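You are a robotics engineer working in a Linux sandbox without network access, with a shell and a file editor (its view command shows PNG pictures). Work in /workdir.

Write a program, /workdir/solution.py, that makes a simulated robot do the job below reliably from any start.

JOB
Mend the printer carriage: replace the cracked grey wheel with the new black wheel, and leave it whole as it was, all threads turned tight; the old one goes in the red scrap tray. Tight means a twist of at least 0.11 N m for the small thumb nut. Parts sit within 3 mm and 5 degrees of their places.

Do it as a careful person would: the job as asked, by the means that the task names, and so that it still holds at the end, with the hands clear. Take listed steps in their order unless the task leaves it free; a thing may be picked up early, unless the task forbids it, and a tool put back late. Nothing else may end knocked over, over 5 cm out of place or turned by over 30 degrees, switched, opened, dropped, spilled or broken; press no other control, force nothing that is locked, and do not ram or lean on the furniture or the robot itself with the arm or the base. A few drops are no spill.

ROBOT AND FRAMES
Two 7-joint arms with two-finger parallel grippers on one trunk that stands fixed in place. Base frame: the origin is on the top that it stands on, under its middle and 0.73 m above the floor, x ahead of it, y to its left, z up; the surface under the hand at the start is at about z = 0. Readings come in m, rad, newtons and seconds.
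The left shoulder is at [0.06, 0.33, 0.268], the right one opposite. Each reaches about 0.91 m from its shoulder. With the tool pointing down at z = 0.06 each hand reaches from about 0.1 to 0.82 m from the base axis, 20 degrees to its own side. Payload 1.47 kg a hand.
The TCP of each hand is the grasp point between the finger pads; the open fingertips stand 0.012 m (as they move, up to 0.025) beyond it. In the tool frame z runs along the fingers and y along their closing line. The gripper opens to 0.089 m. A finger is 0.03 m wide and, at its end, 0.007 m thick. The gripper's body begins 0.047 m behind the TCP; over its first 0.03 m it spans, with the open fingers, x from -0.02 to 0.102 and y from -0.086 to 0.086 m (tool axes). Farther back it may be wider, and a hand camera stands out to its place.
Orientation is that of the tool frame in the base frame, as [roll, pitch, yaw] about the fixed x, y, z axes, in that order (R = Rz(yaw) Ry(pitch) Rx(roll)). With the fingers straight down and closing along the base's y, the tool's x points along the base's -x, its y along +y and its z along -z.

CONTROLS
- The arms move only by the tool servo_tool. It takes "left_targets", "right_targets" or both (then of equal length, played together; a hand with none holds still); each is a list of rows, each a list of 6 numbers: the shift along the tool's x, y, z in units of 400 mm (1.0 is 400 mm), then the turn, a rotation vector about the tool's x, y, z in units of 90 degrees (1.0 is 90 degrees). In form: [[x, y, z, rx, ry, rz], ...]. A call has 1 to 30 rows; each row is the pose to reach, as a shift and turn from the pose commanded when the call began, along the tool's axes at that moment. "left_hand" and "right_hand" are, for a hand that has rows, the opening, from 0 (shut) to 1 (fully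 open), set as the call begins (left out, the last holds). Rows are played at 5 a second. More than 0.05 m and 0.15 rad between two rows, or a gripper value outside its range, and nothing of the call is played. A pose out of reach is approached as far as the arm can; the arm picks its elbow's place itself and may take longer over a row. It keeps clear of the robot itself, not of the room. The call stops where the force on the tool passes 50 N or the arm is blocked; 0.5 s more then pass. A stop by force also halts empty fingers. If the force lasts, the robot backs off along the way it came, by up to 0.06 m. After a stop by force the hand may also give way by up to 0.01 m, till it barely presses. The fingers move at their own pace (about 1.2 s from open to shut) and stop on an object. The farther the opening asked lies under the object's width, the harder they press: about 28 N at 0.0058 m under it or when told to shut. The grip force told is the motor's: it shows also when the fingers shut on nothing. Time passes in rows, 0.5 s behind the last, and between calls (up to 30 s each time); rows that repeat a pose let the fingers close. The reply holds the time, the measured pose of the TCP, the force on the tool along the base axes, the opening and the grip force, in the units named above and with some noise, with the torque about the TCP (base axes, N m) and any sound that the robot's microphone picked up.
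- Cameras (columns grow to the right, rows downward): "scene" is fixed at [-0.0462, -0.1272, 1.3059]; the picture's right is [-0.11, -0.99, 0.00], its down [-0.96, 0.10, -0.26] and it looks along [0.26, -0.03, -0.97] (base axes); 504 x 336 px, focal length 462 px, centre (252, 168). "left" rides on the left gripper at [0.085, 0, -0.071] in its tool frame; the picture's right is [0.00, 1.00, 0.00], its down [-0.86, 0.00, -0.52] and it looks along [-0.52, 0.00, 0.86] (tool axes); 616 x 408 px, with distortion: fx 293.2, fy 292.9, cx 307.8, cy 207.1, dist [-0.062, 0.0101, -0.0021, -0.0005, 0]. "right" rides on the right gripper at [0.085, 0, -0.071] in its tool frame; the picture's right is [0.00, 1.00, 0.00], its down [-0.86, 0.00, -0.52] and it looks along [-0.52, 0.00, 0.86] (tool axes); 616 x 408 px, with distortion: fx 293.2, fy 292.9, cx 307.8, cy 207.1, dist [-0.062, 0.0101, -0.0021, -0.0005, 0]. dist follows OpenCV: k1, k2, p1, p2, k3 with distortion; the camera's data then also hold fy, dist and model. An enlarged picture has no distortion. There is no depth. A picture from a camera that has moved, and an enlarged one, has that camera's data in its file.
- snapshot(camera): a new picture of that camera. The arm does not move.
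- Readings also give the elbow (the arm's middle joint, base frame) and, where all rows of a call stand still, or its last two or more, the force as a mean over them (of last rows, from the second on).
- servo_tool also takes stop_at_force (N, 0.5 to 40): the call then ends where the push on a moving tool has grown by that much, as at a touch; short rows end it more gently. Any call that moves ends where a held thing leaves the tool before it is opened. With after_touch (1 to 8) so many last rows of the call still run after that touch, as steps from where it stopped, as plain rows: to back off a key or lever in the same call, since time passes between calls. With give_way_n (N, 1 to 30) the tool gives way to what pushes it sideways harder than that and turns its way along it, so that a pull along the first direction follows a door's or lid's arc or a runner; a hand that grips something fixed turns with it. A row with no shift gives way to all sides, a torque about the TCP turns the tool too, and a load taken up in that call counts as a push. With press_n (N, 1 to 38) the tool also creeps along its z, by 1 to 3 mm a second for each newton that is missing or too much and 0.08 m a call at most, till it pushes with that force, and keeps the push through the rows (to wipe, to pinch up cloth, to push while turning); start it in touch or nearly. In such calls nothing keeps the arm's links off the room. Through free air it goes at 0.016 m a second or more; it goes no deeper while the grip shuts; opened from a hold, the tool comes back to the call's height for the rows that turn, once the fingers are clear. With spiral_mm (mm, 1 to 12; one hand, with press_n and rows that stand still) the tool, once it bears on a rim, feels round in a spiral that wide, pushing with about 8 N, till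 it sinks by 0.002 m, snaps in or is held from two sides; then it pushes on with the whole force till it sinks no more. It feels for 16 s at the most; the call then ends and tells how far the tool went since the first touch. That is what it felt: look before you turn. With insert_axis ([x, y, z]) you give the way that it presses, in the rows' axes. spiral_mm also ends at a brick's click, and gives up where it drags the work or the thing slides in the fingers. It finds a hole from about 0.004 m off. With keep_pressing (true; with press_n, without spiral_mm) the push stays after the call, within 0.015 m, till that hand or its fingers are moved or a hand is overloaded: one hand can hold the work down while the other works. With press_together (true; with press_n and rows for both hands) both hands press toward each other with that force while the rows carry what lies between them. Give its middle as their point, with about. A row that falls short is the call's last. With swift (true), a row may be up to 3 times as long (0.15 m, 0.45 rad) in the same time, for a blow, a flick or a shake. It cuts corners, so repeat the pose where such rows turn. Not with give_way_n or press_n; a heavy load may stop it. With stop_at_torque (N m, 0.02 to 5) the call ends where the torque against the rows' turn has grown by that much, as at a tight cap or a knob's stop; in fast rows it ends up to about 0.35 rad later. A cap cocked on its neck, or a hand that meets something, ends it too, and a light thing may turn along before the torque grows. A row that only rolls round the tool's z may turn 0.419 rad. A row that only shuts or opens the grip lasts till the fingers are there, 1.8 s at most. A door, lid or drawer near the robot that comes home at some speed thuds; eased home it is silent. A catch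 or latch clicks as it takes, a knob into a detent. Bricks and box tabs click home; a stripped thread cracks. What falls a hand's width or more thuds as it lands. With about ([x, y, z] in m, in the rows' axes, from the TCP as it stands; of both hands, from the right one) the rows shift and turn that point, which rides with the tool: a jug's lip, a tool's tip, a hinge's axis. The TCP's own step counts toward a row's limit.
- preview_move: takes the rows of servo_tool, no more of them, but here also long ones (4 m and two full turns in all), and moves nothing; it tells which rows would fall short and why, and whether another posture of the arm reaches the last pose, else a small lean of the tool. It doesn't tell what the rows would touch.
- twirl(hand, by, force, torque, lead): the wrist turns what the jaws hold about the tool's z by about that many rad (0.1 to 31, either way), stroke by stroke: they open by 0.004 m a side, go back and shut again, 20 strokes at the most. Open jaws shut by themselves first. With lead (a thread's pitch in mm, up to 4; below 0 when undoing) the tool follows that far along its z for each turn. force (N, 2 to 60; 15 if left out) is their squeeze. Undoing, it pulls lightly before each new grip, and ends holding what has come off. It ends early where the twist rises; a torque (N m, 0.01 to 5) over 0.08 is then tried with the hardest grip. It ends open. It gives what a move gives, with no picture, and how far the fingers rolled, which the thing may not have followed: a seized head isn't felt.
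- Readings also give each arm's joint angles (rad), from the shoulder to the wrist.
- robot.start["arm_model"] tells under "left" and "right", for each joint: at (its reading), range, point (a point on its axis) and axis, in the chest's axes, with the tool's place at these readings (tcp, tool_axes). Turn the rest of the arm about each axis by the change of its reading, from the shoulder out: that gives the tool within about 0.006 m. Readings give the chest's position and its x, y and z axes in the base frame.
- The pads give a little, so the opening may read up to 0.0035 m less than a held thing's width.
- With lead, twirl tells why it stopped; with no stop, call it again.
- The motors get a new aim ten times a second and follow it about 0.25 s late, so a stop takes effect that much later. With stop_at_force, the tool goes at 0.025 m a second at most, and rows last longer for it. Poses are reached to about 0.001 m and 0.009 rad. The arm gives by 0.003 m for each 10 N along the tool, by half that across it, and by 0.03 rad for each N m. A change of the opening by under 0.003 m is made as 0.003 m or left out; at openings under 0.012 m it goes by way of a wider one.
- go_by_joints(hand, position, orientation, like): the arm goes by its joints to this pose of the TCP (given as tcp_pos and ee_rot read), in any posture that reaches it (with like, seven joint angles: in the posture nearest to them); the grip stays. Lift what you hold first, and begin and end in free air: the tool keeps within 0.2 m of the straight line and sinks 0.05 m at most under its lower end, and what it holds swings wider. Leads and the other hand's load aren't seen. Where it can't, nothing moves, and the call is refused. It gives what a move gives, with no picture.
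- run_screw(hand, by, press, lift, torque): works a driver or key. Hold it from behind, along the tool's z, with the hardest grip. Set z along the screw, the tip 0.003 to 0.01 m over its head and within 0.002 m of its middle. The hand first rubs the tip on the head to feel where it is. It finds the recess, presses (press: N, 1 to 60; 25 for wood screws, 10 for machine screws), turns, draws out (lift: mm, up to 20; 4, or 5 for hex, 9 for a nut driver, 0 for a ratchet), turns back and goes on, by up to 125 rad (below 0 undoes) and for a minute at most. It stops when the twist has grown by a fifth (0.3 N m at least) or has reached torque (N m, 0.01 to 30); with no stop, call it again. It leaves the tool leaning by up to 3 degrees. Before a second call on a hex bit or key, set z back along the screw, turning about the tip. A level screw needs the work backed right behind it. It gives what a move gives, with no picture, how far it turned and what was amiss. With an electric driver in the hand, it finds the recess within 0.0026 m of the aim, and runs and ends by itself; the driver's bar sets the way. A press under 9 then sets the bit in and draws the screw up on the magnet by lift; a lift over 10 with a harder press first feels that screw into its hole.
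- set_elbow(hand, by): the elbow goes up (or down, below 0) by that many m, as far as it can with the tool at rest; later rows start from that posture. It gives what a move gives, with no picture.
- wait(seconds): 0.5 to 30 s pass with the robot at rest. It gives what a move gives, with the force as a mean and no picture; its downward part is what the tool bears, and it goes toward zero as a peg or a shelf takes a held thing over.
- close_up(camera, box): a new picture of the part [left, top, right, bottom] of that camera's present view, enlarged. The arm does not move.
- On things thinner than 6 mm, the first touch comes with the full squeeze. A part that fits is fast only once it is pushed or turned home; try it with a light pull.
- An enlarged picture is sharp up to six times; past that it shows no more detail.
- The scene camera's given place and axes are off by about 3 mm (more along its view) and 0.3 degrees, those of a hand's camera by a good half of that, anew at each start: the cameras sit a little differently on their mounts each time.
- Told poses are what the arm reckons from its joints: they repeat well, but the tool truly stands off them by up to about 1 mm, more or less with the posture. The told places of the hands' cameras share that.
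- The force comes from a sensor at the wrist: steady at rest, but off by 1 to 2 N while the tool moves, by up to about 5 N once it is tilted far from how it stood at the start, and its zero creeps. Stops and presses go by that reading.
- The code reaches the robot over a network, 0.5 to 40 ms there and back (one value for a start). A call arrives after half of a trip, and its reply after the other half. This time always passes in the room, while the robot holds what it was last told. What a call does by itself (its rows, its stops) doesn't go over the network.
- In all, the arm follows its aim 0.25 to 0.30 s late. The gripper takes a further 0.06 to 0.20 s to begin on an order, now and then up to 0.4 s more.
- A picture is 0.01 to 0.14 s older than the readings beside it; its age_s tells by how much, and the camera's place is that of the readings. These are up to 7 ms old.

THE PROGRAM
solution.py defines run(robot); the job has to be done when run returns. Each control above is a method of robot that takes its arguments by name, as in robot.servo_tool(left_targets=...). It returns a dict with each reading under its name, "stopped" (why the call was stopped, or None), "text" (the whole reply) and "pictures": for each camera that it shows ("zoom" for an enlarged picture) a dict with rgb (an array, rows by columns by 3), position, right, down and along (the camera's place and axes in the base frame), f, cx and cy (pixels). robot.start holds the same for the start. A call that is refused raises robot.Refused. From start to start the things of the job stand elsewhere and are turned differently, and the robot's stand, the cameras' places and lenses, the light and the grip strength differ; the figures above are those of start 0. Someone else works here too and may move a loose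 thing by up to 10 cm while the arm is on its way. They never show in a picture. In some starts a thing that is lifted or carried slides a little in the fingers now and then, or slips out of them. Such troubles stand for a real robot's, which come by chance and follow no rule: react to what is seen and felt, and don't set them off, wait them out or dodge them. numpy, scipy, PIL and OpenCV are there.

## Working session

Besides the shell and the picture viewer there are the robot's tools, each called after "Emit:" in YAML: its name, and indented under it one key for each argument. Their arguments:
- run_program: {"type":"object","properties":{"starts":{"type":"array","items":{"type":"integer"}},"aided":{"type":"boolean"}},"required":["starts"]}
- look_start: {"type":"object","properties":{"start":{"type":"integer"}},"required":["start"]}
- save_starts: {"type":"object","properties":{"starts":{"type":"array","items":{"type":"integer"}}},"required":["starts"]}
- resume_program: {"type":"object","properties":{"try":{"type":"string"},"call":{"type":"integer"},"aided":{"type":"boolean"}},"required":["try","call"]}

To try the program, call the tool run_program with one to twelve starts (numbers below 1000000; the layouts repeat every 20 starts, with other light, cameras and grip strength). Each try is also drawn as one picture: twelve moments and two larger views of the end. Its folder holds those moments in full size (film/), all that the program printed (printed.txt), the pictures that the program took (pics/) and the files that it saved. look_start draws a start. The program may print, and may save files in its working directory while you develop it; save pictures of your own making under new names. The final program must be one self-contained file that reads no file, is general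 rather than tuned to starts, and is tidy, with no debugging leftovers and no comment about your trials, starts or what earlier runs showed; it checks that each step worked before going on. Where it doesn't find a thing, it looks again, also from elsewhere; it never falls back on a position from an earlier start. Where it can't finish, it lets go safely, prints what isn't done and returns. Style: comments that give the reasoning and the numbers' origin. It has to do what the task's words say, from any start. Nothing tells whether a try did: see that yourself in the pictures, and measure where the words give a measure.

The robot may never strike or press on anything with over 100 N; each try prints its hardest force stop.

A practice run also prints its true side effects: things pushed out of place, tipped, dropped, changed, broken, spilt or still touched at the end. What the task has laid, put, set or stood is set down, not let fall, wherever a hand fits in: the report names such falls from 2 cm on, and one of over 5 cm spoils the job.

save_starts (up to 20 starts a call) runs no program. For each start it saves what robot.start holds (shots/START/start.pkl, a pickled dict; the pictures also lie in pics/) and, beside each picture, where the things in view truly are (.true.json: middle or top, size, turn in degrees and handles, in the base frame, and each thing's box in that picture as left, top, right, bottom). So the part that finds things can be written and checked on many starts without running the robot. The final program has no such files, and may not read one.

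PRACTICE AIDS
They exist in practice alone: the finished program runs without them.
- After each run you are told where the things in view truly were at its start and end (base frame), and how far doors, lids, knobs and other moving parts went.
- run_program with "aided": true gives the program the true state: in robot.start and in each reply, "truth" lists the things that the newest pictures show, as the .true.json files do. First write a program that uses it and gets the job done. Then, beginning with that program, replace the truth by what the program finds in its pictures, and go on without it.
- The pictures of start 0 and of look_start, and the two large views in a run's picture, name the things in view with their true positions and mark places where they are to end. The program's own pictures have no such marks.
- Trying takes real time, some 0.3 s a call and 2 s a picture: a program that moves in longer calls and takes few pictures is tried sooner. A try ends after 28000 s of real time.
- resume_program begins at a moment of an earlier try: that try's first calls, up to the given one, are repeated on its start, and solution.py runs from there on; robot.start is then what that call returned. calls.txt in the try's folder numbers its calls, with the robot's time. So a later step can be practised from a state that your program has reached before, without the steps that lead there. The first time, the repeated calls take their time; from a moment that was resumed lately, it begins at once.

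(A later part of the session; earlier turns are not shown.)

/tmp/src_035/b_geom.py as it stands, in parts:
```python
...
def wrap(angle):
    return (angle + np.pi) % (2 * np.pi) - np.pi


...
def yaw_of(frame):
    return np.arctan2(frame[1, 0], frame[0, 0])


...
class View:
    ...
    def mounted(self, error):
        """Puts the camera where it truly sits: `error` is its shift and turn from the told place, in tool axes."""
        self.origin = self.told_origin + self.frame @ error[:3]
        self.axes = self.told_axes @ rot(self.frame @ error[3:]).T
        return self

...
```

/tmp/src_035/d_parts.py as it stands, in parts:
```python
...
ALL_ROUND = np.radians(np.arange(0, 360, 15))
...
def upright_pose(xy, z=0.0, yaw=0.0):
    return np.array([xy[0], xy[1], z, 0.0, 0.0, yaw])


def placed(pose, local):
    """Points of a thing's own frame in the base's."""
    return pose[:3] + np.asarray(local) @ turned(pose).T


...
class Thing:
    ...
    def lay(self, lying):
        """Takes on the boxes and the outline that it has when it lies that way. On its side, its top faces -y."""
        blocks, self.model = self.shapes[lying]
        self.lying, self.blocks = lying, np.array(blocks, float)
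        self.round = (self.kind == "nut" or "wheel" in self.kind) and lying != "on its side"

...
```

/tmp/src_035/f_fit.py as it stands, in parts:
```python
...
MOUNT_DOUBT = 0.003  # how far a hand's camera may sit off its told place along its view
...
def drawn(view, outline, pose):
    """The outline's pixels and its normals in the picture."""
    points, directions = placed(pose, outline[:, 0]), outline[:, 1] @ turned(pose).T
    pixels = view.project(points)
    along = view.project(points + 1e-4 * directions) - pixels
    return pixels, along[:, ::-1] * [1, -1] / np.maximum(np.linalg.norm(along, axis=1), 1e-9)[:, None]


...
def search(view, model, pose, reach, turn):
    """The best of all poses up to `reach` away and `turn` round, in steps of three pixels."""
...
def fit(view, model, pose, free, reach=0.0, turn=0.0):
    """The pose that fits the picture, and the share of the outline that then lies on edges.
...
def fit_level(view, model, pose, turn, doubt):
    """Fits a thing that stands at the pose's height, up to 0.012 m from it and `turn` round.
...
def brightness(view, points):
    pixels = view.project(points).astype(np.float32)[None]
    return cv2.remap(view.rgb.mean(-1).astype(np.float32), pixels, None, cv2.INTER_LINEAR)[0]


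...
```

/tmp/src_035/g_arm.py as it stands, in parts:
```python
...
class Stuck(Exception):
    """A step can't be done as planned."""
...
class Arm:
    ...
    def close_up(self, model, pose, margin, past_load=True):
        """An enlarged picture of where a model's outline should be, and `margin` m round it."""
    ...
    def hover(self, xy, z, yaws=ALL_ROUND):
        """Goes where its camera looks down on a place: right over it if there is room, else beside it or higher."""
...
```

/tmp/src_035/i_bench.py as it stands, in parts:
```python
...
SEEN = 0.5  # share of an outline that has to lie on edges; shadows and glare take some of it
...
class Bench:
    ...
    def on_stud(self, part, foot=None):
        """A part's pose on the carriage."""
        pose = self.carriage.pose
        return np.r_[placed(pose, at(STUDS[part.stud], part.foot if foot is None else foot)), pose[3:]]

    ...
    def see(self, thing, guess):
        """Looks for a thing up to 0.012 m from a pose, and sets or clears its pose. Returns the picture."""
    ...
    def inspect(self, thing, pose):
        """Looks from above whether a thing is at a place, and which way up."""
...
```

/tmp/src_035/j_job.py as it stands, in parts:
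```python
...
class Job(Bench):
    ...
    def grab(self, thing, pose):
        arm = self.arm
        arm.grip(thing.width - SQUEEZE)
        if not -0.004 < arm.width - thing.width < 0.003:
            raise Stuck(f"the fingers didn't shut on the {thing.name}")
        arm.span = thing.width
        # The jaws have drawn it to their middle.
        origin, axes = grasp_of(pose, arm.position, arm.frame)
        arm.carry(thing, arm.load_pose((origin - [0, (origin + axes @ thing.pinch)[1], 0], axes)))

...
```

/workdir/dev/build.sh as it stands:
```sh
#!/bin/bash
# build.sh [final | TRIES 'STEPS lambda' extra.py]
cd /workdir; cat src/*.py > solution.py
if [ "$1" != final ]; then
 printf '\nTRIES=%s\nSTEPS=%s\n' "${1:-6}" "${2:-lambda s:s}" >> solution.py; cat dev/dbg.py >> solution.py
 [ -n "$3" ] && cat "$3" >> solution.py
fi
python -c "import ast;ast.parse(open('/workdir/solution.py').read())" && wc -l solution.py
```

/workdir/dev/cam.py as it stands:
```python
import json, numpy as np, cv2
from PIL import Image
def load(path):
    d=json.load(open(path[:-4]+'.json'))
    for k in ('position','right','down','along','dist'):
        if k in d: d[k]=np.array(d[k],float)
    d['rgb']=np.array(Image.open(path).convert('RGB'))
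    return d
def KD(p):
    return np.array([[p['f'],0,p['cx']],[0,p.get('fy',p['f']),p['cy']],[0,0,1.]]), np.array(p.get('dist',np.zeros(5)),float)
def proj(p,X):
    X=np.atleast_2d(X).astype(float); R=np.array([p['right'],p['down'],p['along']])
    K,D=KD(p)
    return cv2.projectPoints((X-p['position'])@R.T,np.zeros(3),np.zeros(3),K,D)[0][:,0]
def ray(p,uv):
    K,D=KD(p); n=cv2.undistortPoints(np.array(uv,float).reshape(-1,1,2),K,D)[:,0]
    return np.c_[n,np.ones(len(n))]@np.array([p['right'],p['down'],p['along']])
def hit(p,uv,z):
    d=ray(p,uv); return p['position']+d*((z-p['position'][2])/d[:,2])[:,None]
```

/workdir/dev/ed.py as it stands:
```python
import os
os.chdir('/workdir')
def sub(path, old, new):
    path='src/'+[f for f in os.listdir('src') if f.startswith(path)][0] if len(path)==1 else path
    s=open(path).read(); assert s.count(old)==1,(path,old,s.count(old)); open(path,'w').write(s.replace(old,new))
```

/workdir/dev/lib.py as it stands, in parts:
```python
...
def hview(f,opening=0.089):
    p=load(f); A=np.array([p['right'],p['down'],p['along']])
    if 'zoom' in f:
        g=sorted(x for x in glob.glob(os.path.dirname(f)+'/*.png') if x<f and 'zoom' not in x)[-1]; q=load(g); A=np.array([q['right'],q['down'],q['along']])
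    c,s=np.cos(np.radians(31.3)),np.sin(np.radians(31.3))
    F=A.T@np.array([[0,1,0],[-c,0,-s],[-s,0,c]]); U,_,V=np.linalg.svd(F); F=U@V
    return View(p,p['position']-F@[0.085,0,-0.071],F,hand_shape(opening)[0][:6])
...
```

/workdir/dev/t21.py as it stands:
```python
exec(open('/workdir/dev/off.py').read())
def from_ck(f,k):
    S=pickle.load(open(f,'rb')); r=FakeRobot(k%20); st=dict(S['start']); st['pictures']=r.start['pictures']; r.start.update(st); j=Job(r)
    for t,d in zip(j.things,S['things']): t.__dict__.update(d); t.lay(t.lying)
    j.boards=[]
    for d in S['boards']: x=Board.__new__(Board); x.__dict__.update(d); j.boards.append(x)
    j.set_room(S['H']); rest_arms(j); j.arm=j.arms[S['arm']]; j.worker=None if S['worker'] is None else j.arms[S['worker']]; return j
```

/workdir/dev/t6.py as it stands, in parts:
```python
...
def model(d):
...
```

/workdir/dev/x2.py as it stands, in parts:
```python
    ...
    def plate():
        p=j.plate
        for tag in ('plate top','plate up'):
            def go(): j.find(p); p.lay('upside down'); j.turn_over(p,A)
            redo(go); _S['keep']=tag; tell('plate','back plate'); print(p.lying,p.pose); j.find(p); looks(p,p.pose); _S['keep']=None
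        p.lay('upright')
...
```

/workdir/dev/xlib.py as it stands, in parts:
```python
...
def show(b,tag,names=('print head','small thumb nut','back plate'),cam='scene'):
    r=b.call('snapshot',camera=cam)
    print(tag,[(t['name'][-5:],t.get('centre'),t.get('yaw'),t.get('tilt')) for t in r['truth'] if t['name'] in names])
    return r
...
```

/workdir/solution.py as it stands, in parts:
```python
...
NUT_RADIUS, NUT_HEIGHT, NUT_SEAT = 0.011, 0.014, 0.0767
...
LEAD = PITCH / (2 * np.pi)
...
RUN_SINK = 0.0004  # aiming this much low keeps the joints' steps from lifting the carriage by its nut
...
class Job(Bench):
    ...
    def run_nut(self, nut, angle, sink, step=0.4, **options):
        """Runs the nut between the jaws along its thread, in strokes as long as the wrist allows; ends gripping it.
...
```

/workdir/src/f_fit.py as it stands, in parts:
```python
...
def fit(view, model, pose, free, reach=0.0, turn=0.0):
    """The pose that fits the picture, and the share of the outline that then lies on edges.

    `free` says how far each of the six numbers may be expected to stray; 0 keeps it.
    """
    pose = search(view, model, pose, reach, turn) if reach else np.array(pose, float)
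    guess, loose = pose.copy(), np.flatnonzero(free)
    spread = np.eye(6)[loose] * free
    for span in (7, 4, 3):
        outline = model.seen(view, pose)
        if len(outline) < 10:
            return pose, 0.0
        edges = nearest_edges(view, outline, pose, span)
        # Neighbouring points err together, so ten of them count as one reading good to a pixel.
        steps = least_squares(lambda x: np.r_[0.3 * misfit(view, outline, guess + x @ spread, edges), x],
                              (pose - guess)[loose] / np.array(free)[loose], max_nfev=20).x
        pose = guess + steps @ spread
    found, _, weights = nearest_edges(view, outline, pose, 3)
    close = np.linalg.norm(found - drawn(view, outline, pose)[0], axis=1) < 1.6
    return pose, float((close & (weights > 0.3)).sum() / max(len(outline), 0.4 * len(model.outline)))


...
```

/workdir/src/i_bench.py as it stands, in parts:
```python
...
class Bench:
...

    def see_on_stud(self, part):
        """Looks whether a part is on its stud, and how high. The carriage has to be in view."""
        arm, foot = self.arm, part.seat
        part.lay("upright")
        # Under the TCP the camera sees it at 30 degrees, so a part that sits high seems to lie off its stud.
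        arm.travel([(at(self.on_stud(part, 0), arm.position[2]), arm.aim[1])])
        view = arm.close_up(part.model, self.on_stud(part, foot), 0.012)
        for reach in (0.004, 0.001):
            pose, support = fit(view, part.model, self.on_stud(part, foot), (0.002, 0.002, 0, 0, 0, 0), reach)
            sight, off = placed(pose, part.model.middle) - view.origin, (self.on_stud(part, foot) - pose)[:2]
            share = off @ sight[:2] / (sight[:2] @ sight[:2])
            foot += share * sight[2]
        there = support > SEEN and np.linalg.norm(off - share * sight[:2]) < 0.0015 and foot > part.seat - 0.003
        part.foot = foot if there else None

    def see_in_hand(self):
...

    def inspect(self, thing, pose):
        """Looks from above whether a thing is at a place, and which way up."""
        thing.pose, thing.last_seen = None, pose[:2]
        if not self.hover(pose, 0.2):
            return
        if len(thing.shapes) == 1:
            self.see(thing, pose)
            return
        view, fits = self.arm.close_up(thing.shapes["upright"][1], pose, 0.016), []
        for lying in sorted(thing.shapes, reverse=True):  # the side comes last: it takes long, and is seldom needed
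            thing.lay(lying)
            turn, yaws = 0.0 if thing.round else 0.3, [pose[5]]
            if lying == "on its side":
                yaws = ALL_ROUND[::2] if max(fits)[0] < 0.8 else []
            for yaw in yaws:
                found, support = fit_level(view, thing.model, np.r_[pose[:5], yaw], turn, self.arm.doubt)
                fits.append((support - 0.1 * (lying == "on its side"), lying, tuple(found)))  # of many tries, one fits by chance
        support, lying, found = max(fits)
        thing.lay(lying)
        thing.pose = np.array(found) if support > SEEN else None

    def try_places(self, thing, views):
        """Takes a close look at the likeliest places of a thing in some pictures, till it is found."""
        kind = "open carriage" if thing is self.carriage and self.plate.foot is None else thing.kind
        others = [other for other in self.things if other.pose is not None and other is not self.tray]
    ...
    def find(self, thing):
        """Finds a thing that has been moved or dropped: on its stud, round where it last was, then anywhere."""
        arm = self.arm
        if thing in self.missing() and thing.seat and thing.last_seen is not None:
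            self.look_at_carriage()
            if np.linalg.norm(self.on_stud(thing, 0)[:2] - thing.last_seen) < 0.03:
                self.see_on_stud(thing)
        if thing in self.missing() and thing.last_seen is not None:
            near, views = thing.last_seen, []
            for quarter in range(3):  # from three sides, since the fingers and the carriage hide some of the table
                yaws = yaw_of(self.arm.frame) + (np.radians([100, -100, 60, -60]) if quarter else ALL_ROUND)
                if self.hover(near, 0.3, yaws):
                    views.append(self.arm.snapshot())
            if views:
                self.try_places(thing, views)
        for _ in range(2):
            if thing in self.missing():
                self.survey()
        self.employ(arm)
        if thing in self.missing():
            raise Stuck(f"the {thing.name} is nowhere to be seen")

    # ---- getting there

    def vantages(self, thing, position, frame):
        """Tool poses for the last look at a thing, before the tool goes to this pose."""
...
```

View /tmp/a.png

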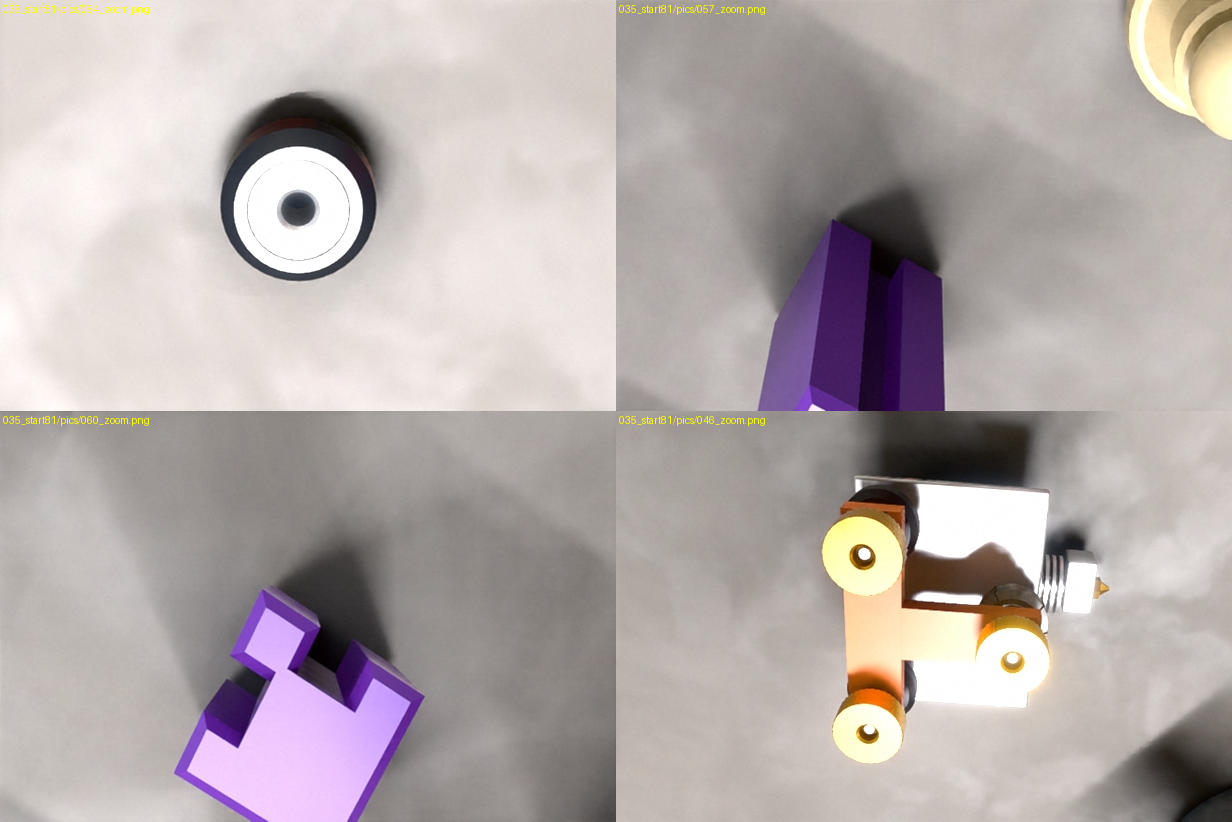

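```bash
cd /workdir && sed -n 1,164p src/e_survey.py; python - <<'E'
import glob,re
for f in sorted(glob.glob('/workdir/runs/0[123]*_start*/log.txt')):
    L=open(f).read().split('\n')
    for i,l in enumerate(L):
        m=re.search(r'^(\d+) .*> inspect +(\S+ \S+)',l)
        if m:
            S=[]
            for x in L[i+1:i+60]:
                if ' > ' in x and ('hover' not in x and 'employ' not in x): break
                if ' fit ' in x: S.append(float(re.search(r' s (\S+)',x)[1]))
            if len(S)>=12: print(f[14:25],m[1],m[2],'flat',S[:len(S)-12],'side',max(S[-12:]))
E
```

```text
# ----------------------------------------------------------------------------
# Overview: top views of the table, likely places of things, and a height map
# ----------------------------------------------------------------------------

FINE = 5  # top views have five cells to one of the height map


@functools.lru_cache(1)
def top_grid():
    x, y = (MAP_LOW[i] + (np.arange(MAP_SHAPE[i] * FINE) + 0.5) * MAP_CELL / FINE for i in (0, 1))
    return np.stack(np.meshgrid(x, y, indexing="ij"), -1)


@functools.lru_cache(16)
def own_hand(view):
    """The pixels that the camera's own gripper covers."""
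    mask = np.zeros((view.height, view.width), np.uint8)
    for low, high in view.hiders:
        corners = np.array(list(itertools.product(*zip(low - 0.002, high + 0.002))))
        corners[:, 2] = np.maximum(corners[:, 2], -0.05)  # what lies farther back is out of the picture
        pixels = view.project(view.position + corners @ view.frame.T)
        cv2.fillConvexPoly(mask, cv2.convexHull(pixels[pixels[:, 0] > -5e3].astype(np.int32)), 1)
    return mask > 0


@functools.lru_cache(16)
def balanced(view):
    """The picture divided by the grey table's colour, which takes out exposure and colour cast."""
    x, y = np.meshgrid(np.arange(0.08, 0.45, 0.005), np.arange(-0.45, 0.45, 0.005))
    pixels = view.project(np.stack([x, y, 0 * x], -1))
    columns, rows = pixels[view.inside(pixels)].astype(int).T
    colours = view.rgb[rows, columns][~own_hand(view)[rows, columns]] if len(rows) > 200 else view.rgb.reshape(-1, 3)
    colours = colours[colours.min(1) > 0.65 * colours.max(1)]
    return view.rgb.astype(np.float32) / np.maximum(np.median(colours, axis=0), 10).astype(np.float32)


class Board:
    """A leaflet that leans back on its stand, from points on its printed side."""

    def __init__(self, points):
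        middle = points.mean(0)
        normal = np.linalg.svd(points - middle, full_matrices=False)[2][2]
        self.normal = normal * np.sign(normal[2])
        self.offset = self.normal @ middle
        self.along = np.cross(UP, self.normal) / np.hypot(*self.normal[:2])
        # The sheet reaches up to 0.03 m beyond its print on each side, and 0.27 m up.
        self.first, self.last = np.percentile(points @ self.along, [0.3, 99.7]) + [-0.03, 0.03]
        # It is 0.42 m wide; if less was seen, the rest lies outward, beyond the pictures.
        missing = max(0.0, 0.45 - (self.last - self.first))
        if self.first + self.last > 0:
            self.last += missing
        else:
            self.first -= missing

    def height(self, xy):
        """Its height over places on the table, 0 beside it."""
        z, along = (self.offset - xy @ self.normal[:2]) / self.normal[2], xy @ self.along[:2]
        return np.where((along > self.first) & (along < self.last) & (z < 0.35), np.clip(z + 0.015, 0, 0.28), 0.0)

    def hides(self, eye, points):
        before, behind = eye @ self.normal - self.offset, points @ self.normal - self.offset
        crossing = eye + (points - eye) * (before / np.where(before == behind, 1, before - behind))[..., None]
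        height = self.height(crossing[..., :2])
        return (height > 0) & (crossing[..., 2] < eye[2]) & ((before * behind < 0) | (self.height(points[..., :2]) > 0))


def top_views(views, boards, z, likeness):
    """For each view, likeness(colours) laid out on the level z, and a weight that favours steep views."""
    grid = top_grid()
    points = np.dstack([grid, np.full(grid.shape[:2], z)])
    for view in views:
        pixels = view.project(points).astype(np.float32)
        values = cv2.remap(likeness(balanced(view)).astype(np.float32), pixels, None, cv2.INTER_LINEAR)
        hidden = cv2.remap(own_hand(view).astype(np.uint8), pixels, None, cv2.INTER_NEAREST)
        for board in boards:
            hidden |= board.hides(view.origin, points)
        steep = (view.origin[2] - z) / np.linalg.norm(points - view.origin, axis=-1)
        yield values, (view.inside(pixels, 2) & (hidden == 0) & (steep > 0.5)) * steep ** 4


def fused(views, boards, z, likeness):
    """The weighted mean of the top views. What few of them show, and at a slant, counts for less."""
    total, weights = 0.0, 0.03 * len(views)
    for values, weight in top_views(views, boards, z, likeness):
        total, weights = total + values * weight, weights + weight
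    return (total / weights).astype(np.float32)


def warmth(rgb):
    """How far a colour is from grey toward red or yellow, and its hue between red (0) and yellow (1)."""
    red, green, blue = np.moveaxis(rgb, -1, 0)
    return (red - blue) / (red + blue + 0.2), (green - blue) / np.maximum(red - blue, 1e-3)


def is_orange_or_brass(rgb):
    strength, hue = warmth(rgb)
    return ramp(strength, 0.06, 0.2) * ramp(hue, 0.12, 0.25)


def is_brass(rgb):
    strength, hue = warmth(rgb)
    return ramp(strength, 0.04, 0.14) * ramp(hue, 0.45, 0.6)


def is_red(rgb):
    strength, hue = warmth(rgb)
    return ramp(strength, 0.1, 0.25) * ramp(hue, 0.25, 0.12)


def contrast(rgb):
    """Brightness against the surroundings, which shadows and glare on the table leave alone."""
    grey = rgb.mean(-1)
    around = cv2.medianBlur(np.clip(grey * 80, 1, 255).astype(np.uint8), 61) / 80
    return grey / around


def is_colourless(rgb):
    smooth = cv2.GaussianBlur(rgb, (0, 0), 1.0)
    return ramp(np.ptp(smooth, axis=-1) / (smooth.mean(-1) + 0.4), 0.35, 0.22)


def is_dark(rgb):
    return ramp(contrast(rgb), 0.9, 0.6) * is_colourless(rgb)


def is_marked(rgb):
    return ramp(np.abs(np.log(contrast(rgb) + 0.01)), 0.1, 0.3) * is_colourless(rgb)


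def in_plate(local):
    x, y = np.abs(local[..., 0]), local[..., 1]
    return ((x < 0.009) & (y > -0.009) & (y < 0.052)) | ((x < 0.037) & (y > 0.034) & (y < 0.052))


def from_studs(local):
    return np.linalg.norm(local[..., None, :] - STUDS, axis=-1).min(-1)


def in_plate_with_nuts(local):
    return in_plate(local) | (from_studs(local) < NUT_RADIUS)


def in_tyres(local):
    return (from_studs(local) > 0.008) & (from_studs(local) < WHEEL_RADIUS)


def in_ring(inner, outer):
    return lambda local: np.abs(np.linalg.norm(local, axis=-1) - (inner + outer) / 2) <= (outer - inner) / 2


def in_tray(local):
    return (np.abs(local) < TRAY_HALF).all(-1)


# kind: (level that it shows at, its colour, its shape, the yaws to try in degrees)
LOOKS = {"carriage": (0.081, is_orange_or_brass, in_plate_with_nuts, range(0, 360, 8)),
         "open carriage": (0.061, is_dark, in_tyres, range(0, 360, 8)),
         "plate": (0.009, is_orange_or_brass, in_plate, range(0, 360, 8)),
         "nut": (0.009, is_brass, in_ring(0, NUT_RADIUS), [0]),
         "black wheel": (0.007, is_dark, in_ring(0.008, WHEEL_RADIUS), [0]),
         "grey wheel": (0.007, is_marked, in_ring(0, WHEEL_RADIUS), [0]),
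         "tray": (0.018, is_red, in_tray, range(0, 180, 6))}

023_start34 361 black wheel flat [0.25] side 0.27
025_start34 320 thumb nut flat [0.29, 0.34] side 0.79
025_start34 323 thumb nut flat [0.31, 0.3] side 0.78
025_start34 335 thumb nut flat [0.28, 0.29] side 0.78
026_start34 315 thumb nut flat [0.27, 0.32] side 0.79
026_start34 396 thumb nut flat [0.36, 0.36] side 0.76
026_start34 996 black wheel flat [0.07] side 0.19
028_start34 423 thumb nut flat [0.21, 0.23] side 0.96
029_start43 262 thumb nut flat [0.3, 0.41] side 0.7
029_start50 530 thumb nut flat [0.33, 0.3] side 0.8
029_start50 634 thumb nut flat [0.28, 0.27] side 0.82
033_start51 433 thumb nut flat [0.21, 0.16] side 0.26
033_start51 576 thumb nut flat [0.36, 0.32] side 0.29
033_start67 489 thumb nut flat [0.06, 0.08] side 0.17
035_start81 44 black wheel flat [0.49] side 0.27
035_start81 46 black wheel flat [0.12] side 0.58
035_start81 48 black wheel flat [0.09] side 0.63
```

```bash
cd /workdir && python - <<'E'
import glob,numpy as np
from PIL import Image
a=np.array(Image.open('runs/035_start81/pics/054_zoom.png').convert('RGB')).astype(int)
print(a[210,225:300:4].tolist())
for d in sorted(glob.glob('runs/03[35]_start*')):
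    best=None
    for f in sorted(glob.glob(d+'/pics/*_zoom.png'))[:25]:
        a=np.array(Image.open(f).convert('RGB')); g=a.mean(-1); p=np.percentile(g,99)
        if best is None or p>best[0]: best=(p,np.round(a[g>=p-3].mean(0)),(g>p-4).mean())
    print(d[9:],round(best[0]),best[1],round(best[2],2),end=' | ')
E
grep -n "def hview" -A8 dev/off.py dev/lib.py | head -30
```

```text
[[52, 57, 68], [56, 61, 72], [124, 125, 131], [254, 253, 253], [254, 254, 255], [255, 255, 255], [255, 255, 255], [255, 255, 254], [255, 255, 255], [255, 255, 255], [253, 253, 253], [255, 255, 255], [255, 255, 255], [197, 197, 200], [115, 116, 123], [69, 71, 78], [59, 61, 67], [54, 56, 62], [56, 57, 62]]
start46 255 [254. 254. 254.] 0.06 | start51 252 [244. 255. 255.] 0.05 | start60 255 [254. 254. 254.] 0.03 | start61 255 [255. 255. 255.] 0.03 | start62 255 [252. 255. 255.] 0.07 | start63 249 [244. 248. 254.] 0.03 | start65 247 [246. 244. 249.] 0.03 | start67 255 [255. 255. 255.] 0.06 | start69 255 [254. 254. 254.] 0.05 | start76 255 [254. 254. 254.] 0.05 | start77 255 [255. 255. 255.] 0.03 | start78 255 [254. 254. 255.] 0.05 | start81 255 [255. 255. 254.] 0.07 | start84 255 [254. 255. 255.] 0.03 | start85 248 [241. 247. 254.] 0.03 | start86 255 [254. 254. 254.] 0.06 | start88 255 [254. 255. 255.] 0.07 | start90 255 [254. 254. 254.] 0.04 | start92 255 [254. 255. 255.] 0.03 | start93 255 [254. 254. 254.] 0.02 | start94 255 [255. 254. 254.] 0.05 | start95 255 [254. 254. 254.] 0.05 | start96 255 [254. 254. 255.] 0.06 | start99 255 [252. 255. 255.] 0.06 | dev/lib.py:13:def hview(f,opening=0.089):
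dev/lib.py-14-    p=load(f); A=np.array([p['right'],p['down'],p['along']])
dev/lib.py-15-    if 'zoom' in f:
dev/lib.py-16-        g=sorted(x for x in glob.glob(os.path.dirname(f)+'/*.png') if x<f and 'zoom' not in x)[-1]; q=load(g); A=np.array([q['right'],q['down'],q['along']])
dev/lib.py-17-    c,s=np.cos(np.radians(31.3)),np.sin(np.radians(31.3))
dev/lib.py-18-    F=A.T@np.array([[0,1,0],[-c,0,-s],[-s,0,c]]); U,_,V=np.linalg.svd(F); F=U@V
dev/lib.py-19-    return View(p,p['position']-F@[0.085,0,-0.071],F,hand_shape(opening)[0][:6])
dev/lib.py-20-def sweeps(k): return [[hview(f) for f in pics(k,'*_'+h)[:6]] for h in ('left','right')]
```

```bash
cd /workdir && python - <<'E'
exec(open('/workdir/dev/ed.py').read())
sub('f','''    close = np.linalg.norm(found - drawn(view, outline, pose)[0], axis=1) < 1.6
    return pose, float((close & (weights > 0.3)).sum() / max(len(outline), 0.4 * len(model.outline)))
''','''    close = (np.linalg.norm(found - drawn(view, outline, pose)[0], axis=1) < 1.6) & (weights > 0.3)
    # Where glare has made the picture white, no edge can show. That excuses up to 0.3 of the outline.
    glare = min((~close & (brightness(view, placed(pose, outline[:, 0])) > 240)).mean(), 0.3)
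    return pose, float(close.sum() / max((1 - glare) * len(outline), 0.4 * len(model.outline)))
''')
sub('i','''    def inspect(self, thing, pose):
        """Looks from above whether a thing is at a place, and which way up."""
        thing.pose, thing.last_seen = None, pose[:2]
        if not self.hover(pose, 0.2):
            return
        if len(thing.shapes) == 1:
            self.see(thing, pose)
            return
        view, fits = self.arm.close_up(thing.shapes["upright"][1], pose, 0.016), []
        for lying in sorted(thing.shapes, reverse=True):  # the side comes last: it takes long, and is seldom needed
            thing.lay(lying)
            turn, yaws = 0.0 if thing.round else 0.3, [pose[5]]
            if lying == "on its side":
                yaws = ALL_ROUND[::2] if max(fits)[0] < 0.8 else []
            for yaw in yaws:
                found, support = fit_level(view, thing.model, np.r_[pose[:5], yaw], turn, self.arm.doubt)
                fits.append((support - 0.1 * (lying == "on its side"), lying, tuple(found)))  # of many tries, one fits by chance
        support, lying, found = max(fits)
        thing.lay(lying)
        thing.pose = np.array(found) if support > SEEN else None
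''','''    def inspect(self, thing, pose):
        """Looks from above whether a thing is at a place, and which way up.

        Glare can wash out its edges, and other things' edges can fit the few lines of a disc's side by chance.
        Neither lasts from another side: a poor look is taken again from there, and a side has to be seen twice.
        """
        thing.pose, thing.last_seen, yaws, on_side = None, pose[:2], ALL_ROUND, []
        for _ in range(3):
            if not self.hover(pose, 0.2, yaws):
                return
            if len(thing.shapes) == 1:
                self.see(thing, pose)
                return
            found, support = self.see_lying(thing, pose)
            again = any(np.linalg.norm((found - first)[:2]) < 0.006 and abs(np.sin((found - first)[5])) < 0.25 for first in on_side)
            if support > SEEN and (again or thing.lying != "on its side"):
                thing.pose = found
                return
            if support > SEEN:
                on_side.append(found)
            elif support < 0.3 and not on_side:  # bare table, or nothing like it
                return
            yaws = [yaw for yaw in yaws if abs(wrap(yaw - yaw_of(self.arm.frame))) > 1.2]
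''')
sub('i','''    def see_on_stud(self, part):''','''    def see_lying(self, part, guess):
        """Lays a loose part the way that fits the picture best; returns that fit's pose and support."""
        view, fits = self.arm.close_up(part.shapes["upright"][1], guess, 0.016), []
        for lying in sorted(part.shapes, reverse=True):  # the side comes last: it takes long, and is seldom needed
            part.lay(lying)
            turn, yaws = 0.0 if part.round else 0.3, [guess[5]]
            if lying == "on its side":
                yaws = ALL_ROUND[::2] if max(fits)[0] < 0.8 else []
            for yaw in yaws:
                pose, support = fit_level(view, part.model, np.r_[guess[:5], yaw], turn, self.arm.doubt)
                fits.append((support - 0.1 * (lying == "on its side"), lying, tuple(pose)))  # of many tries, one fits by chance
        support, lying, pose = max(fits)
        part.lay(lying)
        return np.array(pose), support

    def see_on_stud(self, part):''')
E
grep -n "def wrap" -A3 src/b_geom.py; dev/build.sh 9 'lambda s:s'; n=$(grep -n "isn't down" runs/035_start94/log.txt | head -1 | cut -d: -f1); sed -n "$((n-32)),$((n+16))p" runs/035_start94/log.txt | grep -v "^[0-9 ]*| *[@~]" | sed 's/|J.*//' | cut -c1-170
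```

```text
9:def wrap(angle):
10-    return (angle + np.pi) % (2 * np.pi) - np.pi
11-
12-
2438 solution.py
361 662 1927|     # se r n=2 P 187.9,-67.6,127.8 20 F 0.2,0.1,0.0 T 0.01 w 0.0168  
362 663 1927|    # se r force=8 n=1 P 187.8,-67.6,128.1 20 F 0.2,0.1,-0.2 T 0.0 w 0.0168  
363 664 1928|    # se r force=8 n=1 P 187.8,-67.6,128.1 20 F 0.3,0.2,-0.1 T 0.0 w 0.0168  
363 664 1928|   > see_in_hand 
364 664 1929|    fit 172.6,-73.8,100.1 -69.9 d 0.1,-0.5,0.2,2.5,1.9,3.6 s 0.88
364 664 1929|    = True
365 665 1930|   # se r force=6 n=1 P 187.9,-67.6,118.6 20 F 0.4,0.2,-0.3 T 0.0 w 0.0168  
366 669 1936|   # se r force=4.0 n=20 P 188.0,-67.6,95.1 20 F 0.2,0.3,-0.2 T 0.0 w 0.0168  
367 670 1939|   # se r force=4.0 n=4 P 188.5,-67.4,93.2 20 F 0.3,0.3,0.2 T 0.0 w 0.0168 stopped in row 3 (right hand): the force on the tool changed by as much as was ask
368 672 1942|  # se r hand=0.326 n=1 P 188.6,-67.4,93.1 20 F 0.2,0.2,0.0 T -0.01 w 0.0293  
368 672 1942|  > let_go 
369 673 1943|   # se r hand=0.382 n=1 P 188.6,-67.4,93.1 20 F 0.3,0.3,-0.0 T 0.0 w 0.0345  
370 673 1943|   # se r n=1 P 187.4,-67.4,113.4 20 F 0.3,0.2,-0.3 T -0.01 w 0.0345  
371 674 1944|   # se r n=2 P 186.8,-68.0,145.2 20 F 0.1,0.2,-0.2 T 0.0 w 0.0345  
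371 674 1944|  > approach  carriage . 0.0345
372 675 1944|    # se r hand=0.388 n=1 P 186.9,-67.8,170.3 20 F 0.5,0.3,0.0 T 0.0 w 0.0345  
373 676 1945|    # se r hand=0.388 n=2 P 167.5,-81.1,169.8 30 F 0.4,0.0,-0.1 T 0.0 w 0.0345  
373 676 1945|   > see  carriage [ 0.1733 -0.0736  0.      0.      0.     -1.2227]
374 676 1946|    fit 172.1,-73.5,0.0 -70.0 d -1.2,0.0,0.0,0.0,0.0,1.1 s 0.87
374 676 1946|   = ([ 0.1925 -0.0661  0.17  ], <yaw 30 z [ 0.  0. -1.]>)
374 676 1946|  > see_on_stud  back plate
375 677 1947|    # se r n=1 P 172.3,-73.0,169.5 30 F 0.3,0.3,0.0 T -0.01 w 0.0345  
376 677 1947|   fit 172.3,-72.0,64.0 -70.0 d 0.2,1.5,0.0,0.0,0.0,0.0 s 0.90
376 677 1947|   fit 172.0,-72.7,61.4 -70.0 d -0.1,0.8,0.0,0.0,0.0,0.0 s 0.60
376 677 1947|  !! the back plate isn't down on its seat
376 677 1947| > let_go 
376 677 1947| > put_on  back plate
376 677 1947|  > find  carriage
376 677 1947|  > fetch  back plate right <2>
376 677 1947|   > find  back plate
376 677 1947|    > approach  carriage . 0.0345
377 678 1948|      # se r hand=0.388 n=1 P 166.3,-80.9,169.3 30 F 0.3,0.4,-0.3 T 0.0 w 0.0345  
377 678 1948|     > see  carriage [ 0.1721 -0.0735  0.      0.      0.     -1.2216]
378 678 1949|      fit 172.9,-73.5,0.0 -70.0 d 0.8,-0.0,0.0,0.0,0.0,0.6 s 0.33
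378 678 1950|      fit 172.7,-73.3,0.0 -70.0 d 0.6,0.2,0.0,0.0,0.0,-0.9 s 0.86
378 678 1950|     = ([ 0.1931 -0.0659  0.17  ], <yaw 30 z [ 0.  0. -1.]>)
378 678 1950|    > see_on_stud  back plate
```

```bash
cd /workdir && python - <<'E'
exec(open('/workdir/dev/ed.py').read())
sub('i','''        for reach in (0.004, 0.001):
            pose, support = fit(view, part.model, self.on_stud(part, foot), (0.002, 0.002, 0, 0, 0, 0), reach)
            sight, off = placed(pose, part.model.middle) - view.origin, (self.on_stud(part, foot) - pose)[:2]
            share = off @ sight[:2] / (sight[:2] @ sight[:2])
            foot += share * sight[2]
        there = support > SEEN and np.linalg.norm(off - share * sight[:2]) < 0.0015 and foot > part.seat - 0.003
        part.foot = foot if there else None
''','''        for _ in range(2):
            pose, support = fit(view, part.model, self.on_stud(part, foot), (0.002, 0.002, 0, 0, 0, 0), 0.004)
            sight, off = placed(pose, part.model.middle) - view.origin, (self.on_stud(part, foot) - pose)[:2]
            share = off @ sight[:2] / (sight[:2] @ sight[:2])
            seeming = foot + share * sight[2]
            foot = max(seeming, part.seat)
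        # An outline that seems much lower than the seat is that of the part below, 0.01 m down at least.
        there = support > SEEN and np.linalg.norm(off - share * sight[:2]) < 0.0015 and seeming > part.seat - 0.005
        part.foot = foot if there else None
''')
E
dev/build.sh 9 'lambda s:s'; cat > dev/t43.py <<'E'
exec(open('/workdir/dev/t21.py').read())
j=from_ck('/workdir/runs/035_start81/ck312.pkl',81)
class A: doubt=MOUNT_DOUBT
for f,g in (('054',(0.331,-0.069)),('057',(0.325,0.293)),('060',(0.313,0.363))):
    v=hview(f'/workdir/runs/035_start81/pics/{f}_zoom.png'); a=A(); a.close_up=lambda *x:v; j.arm=a
    p,s=j.see_lying(j.new,upright_pose(g)); print(f,p.round(4),round(s,2),j.new.lying)
E
python dev/t43.py; python - <<'E'
import glob,re
# lateral offsets and supports in see_on_stud
for f in sorted(glob.glob('/workdir/runs/03[35]_start*/log.txt')):
    L=open(f).read().split('\n'); r=[]
    for i,l in enumerate(L):
        m=re.search(r'> see_on_stud +(\S+ \S+)',l)
        if m:
            F=[x for x in L[i+1:i+7] if ' fit ' in x][:2]
            if len(F)==2:
                d=[float(v) for v in re.search(r' d (\S+)',F[1])[1].split(',')[:2]]
                r.append(f"{m[1].split()[1][0]}{re.search(r' s (.*)',F[0])[1][1:4]}/{(d[0]**2+d[1]**2)**.5:.1f}")
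    print(f[14:25],' '.join(r))
E
```

```text
2440 solution.py
054 [ 0.332 -0.07   0.     0.     0.     0.   ] 0.7 upright
057 [0.31  0.281 0.    0.    0.    0.55 ] 0.48 on its side
060 [0.312 0.354 0.    0.    0.    1.575] 0.53 on its side
033_start46 w.66/0.4 p.91/0.1 n.99/0.5 n.99/0.4 n.97/0.2
033_start51 w.84/0.1 p.90/0.1 n.96/0.2 n.00/0.2 n.92/0.2
033_start60 w.67/0.1 p.89/0.1 n.97/0.1 n.85/0.4 n.84/0.4
033_start61 w.81/0.0 p.92/0.5 p.92/0.2 p.91/0.1 n.88/0.3 n.95/0.1 n.00/0.1
033_start62 w.87/0.1 p.85/0.1 n.89/0.6 n.92/0.2 n.95/0.4 n.90/0.8
033_start63 w.88/0.0 p.87/0.1 n.60/0.4 n.00/0.1 n.96/0.3
033_start65 w.72/0.3 p.91/0.1 n.97/0.1 n.00/0.2 n.71/0.2 n.97/0.0
033_start67 w.88/0.5 p.92/0.2 n.92/0.1 n.99/0.2 n.97/0.4
033_start69 w.86/0.4 p.89/0.5 n.00/0.4 n.00/0.2 n.99/0.8
033_start76 w.87/0.6 p.93/0.2 n.00/0.5 n.71/0.1 n.00/1.3
033_start77 w.89/0.0 p.89/0.1 n.97/0.1 n.92/0.4 n.00/0.0
033_start78 w.88/0.5 p.90/0.2 n.99/0.4 n.00/0.1 n.99/0.2
035_start81 
035_start84 n.49/0.5 w.88/0.1 p.93/0.2 n.00/0.1 n.00/0.0 n.93/0.1
035_start85 w.76/0.3 p.90/0.2 n.00/0.1 n.00/0.3 n.99/0.0
035_start86 w.86/0.2 p.87/0.1 n.00/0.3 n.00/0.2 n.90/0.0
035_start88 w.87/0.3 p.92/0.1 n.99/0.2 n.00/0.1 n.99/0.1
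035_start90 w.85/0.1 p.94/0.0 n.96/0.0 n.00/0.1 n.00/0.1
035_start92 w.88/0.8 p.91/0.1 n.00/0.1 n.96/0.2 n.00/0.1
035_start93 w.80/0.4 p.92/0.2 n.99/0.3 n.00/0.1 n.00/0.7
035_start94 w.85/1.0 p.90/0.8 p.88/0.2 p.75/0.4 n.00/0.4 n.95/0.2 n.90/0.9
035_start95 w.79/0.2 p.93/0.6 n.99/0.7 n.99/0.3 n.96/0.1
035_start96 w.72/0.6 p.91/0.1 n.97/0.1 n.99/0.1 n.97/0.4
035_start99 w.80/0.3 p.90/0.1 n.00/0.1 n.95/0.2 n.00/0.1
```

```bash
cd /workdir && n=$(grep -n "> see_on_stud" runs/035_start84/log.txt | head -1 | cut -d: -f1); sed -n "$((n-16)),$((n+24))p" runs/035_start84/log.txt | grep -v "^[0-9 ]*| *[~]" | sed 's/|J.*//' | cut -c1-190 | grep -v "@ .*clos.*zzz"; grep -c . runs/035_start84/calls.txt; grep -n "close_up" runs/035_start84/calls.txt | awk -F: '$1>160 && $1<185' | cut -c1-120
```

```text
192 339 1224|     # se r n=1 P 293.9,-203.0,145.4 -171 F -0.2,-0.4,-0.3 T 0.0 w 0.0157 stopped in row 1 (right hand): the held thing left the tool; the commanded pose is now the measured one
192 339 1224|     !! the thumb nut 1 slipped out of the fingers
192 339 1224| > let_go 
192 339 1224| > take_off  thumb nut 1
192 339 1224|  > lift_off  thumb nut 1
192 339 1224|   > find  thumb nut 1
192 339 1224|    > approach  carriage . 0.0157
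193 340 1224|      # se r hand=0.176 n=1 P 293.4,-203.2,169.5 -171 F 0.1,-0.5,-0.4 T 0.01 w 0.0157  
194 342 1225|      # se r hand=0.176 n=4 P 328.3,-190.2,170.1 165 F -0.5,-0.6,-0.3 T 0.01 w 0.0157  
194 342 1225|     > see  carriage [ 0.2935 -0.2033  0.0001  0.      0.     -0.2808]
195 342 1226|      @ clos r he 296,-192,44/-12 wh 293,1,5/81 wh 276,-155,59/-12 wh 331,-167,59/-12 pl 299,-182,70/-12 nu 294,-203,88/-148 nu 276,-155,84/62 nu 330,-167,84/43 GW 294,-203,59/-
195 342 1226|      fit 292.9,-203.0,0.1 -12.4 d -0.6,0.3,-0.0,0.0,0.0,64.2 s 0.79
195 342 1226|      fit 292.9,-203.0,0.1 -12.4 d -0.6,0.3,-0.0,0.0,0.0,64.4 s 0.74
195 342 1226|     = ([ 0.2976 -0.1818  0.1701], <yaw 169 z [ 0.  0. -1.]>)
195 342 1226|    > see_on_stud  thumb nut 1
196 343 1228|      # se r n=2 P 293.1,-202.8,170.0 165 F -0.3,-0.3,-0.4 T 0.0 w 0.0157  
197 343 1228|     @ clos r he 296,-192,44/-12 wh 293,1,5/81 wh 276,-155,59/-12 wh 331,-167,59/-12 pl 299,-182,70/-12 nu 294,-203,88/-148 nu 276,-155,84/62 nu 330,-167,84/43 GW 294,-203,59/-1
197 343 1228|     fit 296.0,-203.7,76.8 -12.4 d 3.2,-0.7,0.0,0.0,0.0,0.0 s 0.49
197 343 1228|     fit 292.8,-202.6,82.2 -12.4 d -0.1,0.5,0.0,0.0,0.0,0.0 s 0.89
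197 343 1228|   > unscrew  thumb nut 1
197 343 1228|    > approach  carriage . 0.0320
198 348 1231|      # se r hand=0.36 n=18 P 273.5,-199.5,170.2 37 F 0.1,-0.5,-0.3 T 0.0 w 0.0316  
198 348 1231|     > see  carriage [ 0.2929 -0.203   0.0001  0.      0.     -0.2167]
199 348 1232|      @ clos r he 296,-192,44/-12 wh 293,1,5/81 wh 276,-155,59/-12 wh 331,-167,59/-12 pl 299,-182,70/-12 nu 294,-203,88/-148 nu 276,-155,84/62 nu 330,-167,84/43 GW 294,-203,59/-
199 348 1232|      fit 293.1,-202.8,0.1 -12.3 d 0.2,0.2,-0.0,0.0,0.0,1.7 s 0.88
199 348 1232|     = ([ 0.2931 -0.2028  0.1098], <yaw 37 z [ 0.  0. -1.]>)
199 348 1232|    > come_down  [ 0.2931 -0.2028  0.1098] <yaw 37 z [ 0.  0. -1.]> carriage
200 349 1233|      # se r n=1 P 293.6,-203.6,170.3 37 F -0.2,-0.3,-0.3 T 0.0 w 0.0316  
201 350 1233|      # se r n=1 P 292.8,-202.9,150.3 37 F -0.5,-0.6,0.0 T 0.0 w 0.0316  
202 352 1235|     # se r force=8 n=2 P 292.8,-202.8,113.7 37 F -0.1,-0.5,-0.4 T 0.0 w 0.0316  
203 352 1235|     # se r force=8 n=1 P 292.8,-203.0,109.4 37 F 0.1,-0.3,-0.1 T 0.01 w 0.0316  
204 353 1236|    # se r n=3 P 292.9,-203.0,109.6 37 F -0.1,-0.4,-0.2 T 0.0 w 0.0316  
204 353 1236|    > run_nut  thumb nut 1 -2.0215 0.0004
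704
164:164 260.2 s close_up
```

```bash
cd /workdir && cat > dev/t44.py <<'E'
"""false positives of see_on_stud on pictures of the carriage with the part off"""
exec(open('/workdir/dev/t21.py').read())
import re,sys
from multiprocessing import Pool
def one(d):
    k=int(d.split('start')[1]); cks=sorted(int(re.search(r'ck(\d+)',f)[1]) for f in glob.glob(d+'/ck*.pkl'))
    calls=[int(l.split()[0]) for l in open(d+'/calls.txt') if 'close_up' in l]; Z=sorted(glob.glob(d+'/pics/*_zoom.png')); pic=dict(zip(calls,Z))
    L=open(d+'/log.txt').read().split('\n'); out=[]
    for c in cks[3:-2]:
        S=pickle.load(open(d+f'/ck{c}.pkl','rb')); j=from_ck(d+f'/ck{c}.pkl',k); arm=j.arm
        i=next((i for i,l in enumerate(L) if re.match(r'\d+ ',l) and int(l.split()[0])>=c and '> see  carriage' in l),None)
        g=next((x for x in L[i+1:i+5] if ' fit ' in x),None) if i else None
        if not g or int(g.split()[0]) not in pic: continue
        m=re.search(r'fit (\S+),(\S+),(\S+) (\S+)',g); j.carriage.pose=upright_pose((float(m[1])/1e3,float(m[2])/1e3),float(m[3])/1e3,np.radians(float(m[4])))
        v=hview(pic[int(g.split()[0])],0.034).mounted(S['arms'][S['arm']]['mount_error'])
        arm.travel=lambda *a:True; arm.close_up=lambda *a:v
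        for part in (j.new,j.plate,*j.nuts):
            if part.foot is None and not (part is j.new and (j.old.foot or j.plate.foot)):
                sup=[]; f0=globals()['fit']
                def ff(*a): r=f0(*a); sup.append(r[1]); return r
                globals()['fit']=ff; j.see_on_stud(part); globals()['fit']=f0
                out.append((part.name[-5:],round(sup[-1],2),part.foot,c)); part.foot=None
    return d,out
with Pool(4) as P:
    for d,out in P.imap(one,sorted(glob.glob('/workdir/runs/035_start*'))):
        print(d[-7:],len(out),sorted(out,key=lambda o:-o[1])[:3])
E
time python dev/t44.py 2>&1 | tail -14 | cut -c1-200
```

```text
start81 10 [('nut 1', 0.58, None, 218), ('plate', 0.53, None, 281), ('nut 3', 0.49, None, 281)]
start84 29 [('nut 3', 0.58, None, 416), ('wheel', 0.56, None, 387), ('plate', 0.5, None, 361)]
start85 29 [('nut 2', 0.6, None, 311), ('nut 3', 0.48, None, 285), ('plate', 0.45, None, 281)]
start86 29 [('nut 2', 0.74, None, 322), ('nut 2', 0.66, None, 484), ('nut 2', 0.64, None, 326)]
start88 29 [('nut 3', 0.53, None, 322), ('plate', 0.53, None, 353), ('plate', 0.52, None, 290)]
start90 29 [('wheel', 0.62, None, 327), ('nut 2', 0.59, None, 327), ('nut 2', 0.58, None, 301)]
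start92 29 [('nut 3', 0.62, None, 296), ('wheel', 0.56, None, 324), ('plate', 0.51, None, 296)]
start93 29 [('nut 1', 0.52, None, 293), ('nut 1', 0.52, None, 297), ('nut 1', 0.51, None, 405)]
start94 29 [('nut 2', 0.65, None, 435), ('nut 3', 0.56, None, 286), ('nut 2', 0.56, None, 384)]
start95 29 [('plate', 0.6, None, 285), ('plate', 0.58, None, 289), ('nut 3', 0.56, None, 289)]
start96 29 [('plate', 0.5, None, 348), ('plate', 0.48, None, 289), ('nut 2', 0.45, None, 293)]
start99 29 [('nut 2', 0.47, None, 463), ('plate', 0.46, None, 302), ('plate', 0.43, None, 306)]
real	0m23.669s
user	0m43.890s
sys	0m2.124s
```

```bash
cd /workdir && python - <<'E'
import glob,re
r=[]
for f in sorted(glob.glob('/workdir/runs/0[23]*_start*/log.txt')):
    s=[float(x) for x in re.findall(r'shade (\S+)',open(f).read())]
    if len(s)>=3 and int(f[14:17])>=27: r.append((round(s[0]/max(s[1],s[2],.01),1),s[:3],f[14:25]))
for x in sorted(r)[:8]: print(x)
print(len(r))
r=[]
for f in sorted(glob.glob('/workdir/runs/03*_start*/log.txt')):
    L=open(f).read().split('\n'); lo={}
    for i,l in enumerate(L):
        m=re.search(r'> (see|inspect|see_in_hand) +(\w+)? ?(\w+)?',l)
        if m and m[1]=='see' and m[2]!='scrap':
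            S=[]
            for x in L[i+1:i+8]:
                if ' fit ' in x: S.append(float(re.search(r' s (\S+)',x)[1]))
                elif '@' not in x: break
            if S: r.append((m[2],max(S),f[14:25],l.split()[0]))
import numpy as np
for k in sorted({x[0] for x in r}):
    v=np.array([x[1] for x in r if x[0]==k]); print(k,len(v),np.percentile(v,[0,1,5,20,50]).round(2),[x[1:] for x in sorted(r,key=lambda x:x[1]) if x[0]==k and 0.35<x[1]<0.6][:6])
E
```

```text
(2.2, [0.67, 0.11, 0.3], '031_start59')
(2.9, [0.46, 0.16, 0.05], '035_start81')
(3.0, [0.61, 0.09, 0.2], '029_start56')
(3.0, [0.74, 0.13, 0.25], '029_start43')
(3.1, [0.71, 0.1, 0.23], '035_start88')
(3.4, [0.81, 0.14, 0.24], '030_start48')
(3.4, [0.93, 0.27, 0.15], '031_start53')
(3.6, [0.69, 0.14, 0.19], '035_start84')
46
back 36 [0.9  0.9  0.92 0.93 0.93] []
black 65 [0.   0.   0.71 0.79 0.93] []
carriage 1905 [0.09 0.2  0.75 0.83 0.88] [(0.38, '033_start76', '430'), (0.53, '032_start54', '746'), (0.54, '033_start65', '434'), (0.55, '031_start59', '398'), (0.56, '030_start50', '284'), (0.56, '033_start76', '236')]
grey 74 [0.76 0.8  0.94 0.98 1.  ] []
thumb 117 [0.   0.   0.92 0.96 1.  ] []
```

```bash
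cd /workdir && python - <<'E'
exec(open('/workdir/dev/ed.py').read())
sub('j','''        if not -0.004 < arm.width - thing.width < 0.003:
            raise Stuck(f"the fingers didn't shut on the {thing.name}")
''','''        if not -0.004 < arm.width - thing.width < 0.003:
            thing.foot, thing.last_seen = None, pose[:2]  # if it was thought to be on a stud, that has to be seen anew
            raise Stuck(f"the fingers didn't shut on the {thing.name}")
''')
E
grep -n "\.foot" src/j_job.py | cut -c1-160
```

```text
53:            thing.foot, thing.last_seen = None, pose[:2]  # if it was thought to be on a stud, that has to be seen anew
122:            if thing.foot is not None:
416:            nut.foot = float(np.clip(nut.foot - sense * turn * LEAD, NUT_SEAT, NUT_FREE))
421:        position, frame = self.approach(self.carriage, lambda: self.mid_stroke(nut, nut.foot), NUT_OPEN)
423:        empty, angle = arm.bearing(), (NUT_FREE - nut.foot) / LEAD + 3.0
440:        self.run_nut(nut, (nut.foot - NUT_SEAT) / LEAD - 3.0, RUN_SINK) if nut.foot > NUT_SEAT + 3.5 * LEAD else None
455:                arm.load, part.foot = None, foot
463:        if part.foot is not None and part in self.nuts:
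465:        elif part.foot is not None:
505:        if self.old.foot is not None or self.old in self.missing():
547:        arm.load, part.foot = None, foot
551:        if part.foot is not None and not is_nut:  # it has stuck on its way down
553:        elif part.foot is None:
566:            self.come_down(*self.approach(self.carriage, lambda: self.mid_stroke(part, part.foot), NUT_OPEN), self.carriage)
573:        if part.foot is None or part.foot > part.seat + (0.0025 if is_nut else 0.005):
576:        part.foot = part.seat
```

```bash
cd /workdir && python - <<'E'
exec(open('/workdir/dev/ed.py').read())
sub('j','''        self.run_nut(nut, (nut.foot - NUT_SEAT) / LEAD - 3.0, RUN_SINK) if nut.foot > NUT_SEAT + 3.5 * LEAD else None
''','''        if nut.foot > NUT_SEAT + 3.5 * LEAD:
            self.run_nut(nut, (nut.foot - NUT_SEAT) / LEAD - 3.0, RUN_SINK)
''')
E
dev/build.sh 9 'lambda s:s' && rm -rf /tmp/src_036 && cp -r src /tmp/src_036 && python -m pyflakes solution.py 2>/dev/null | head
```

```text
2442 solution.py
```

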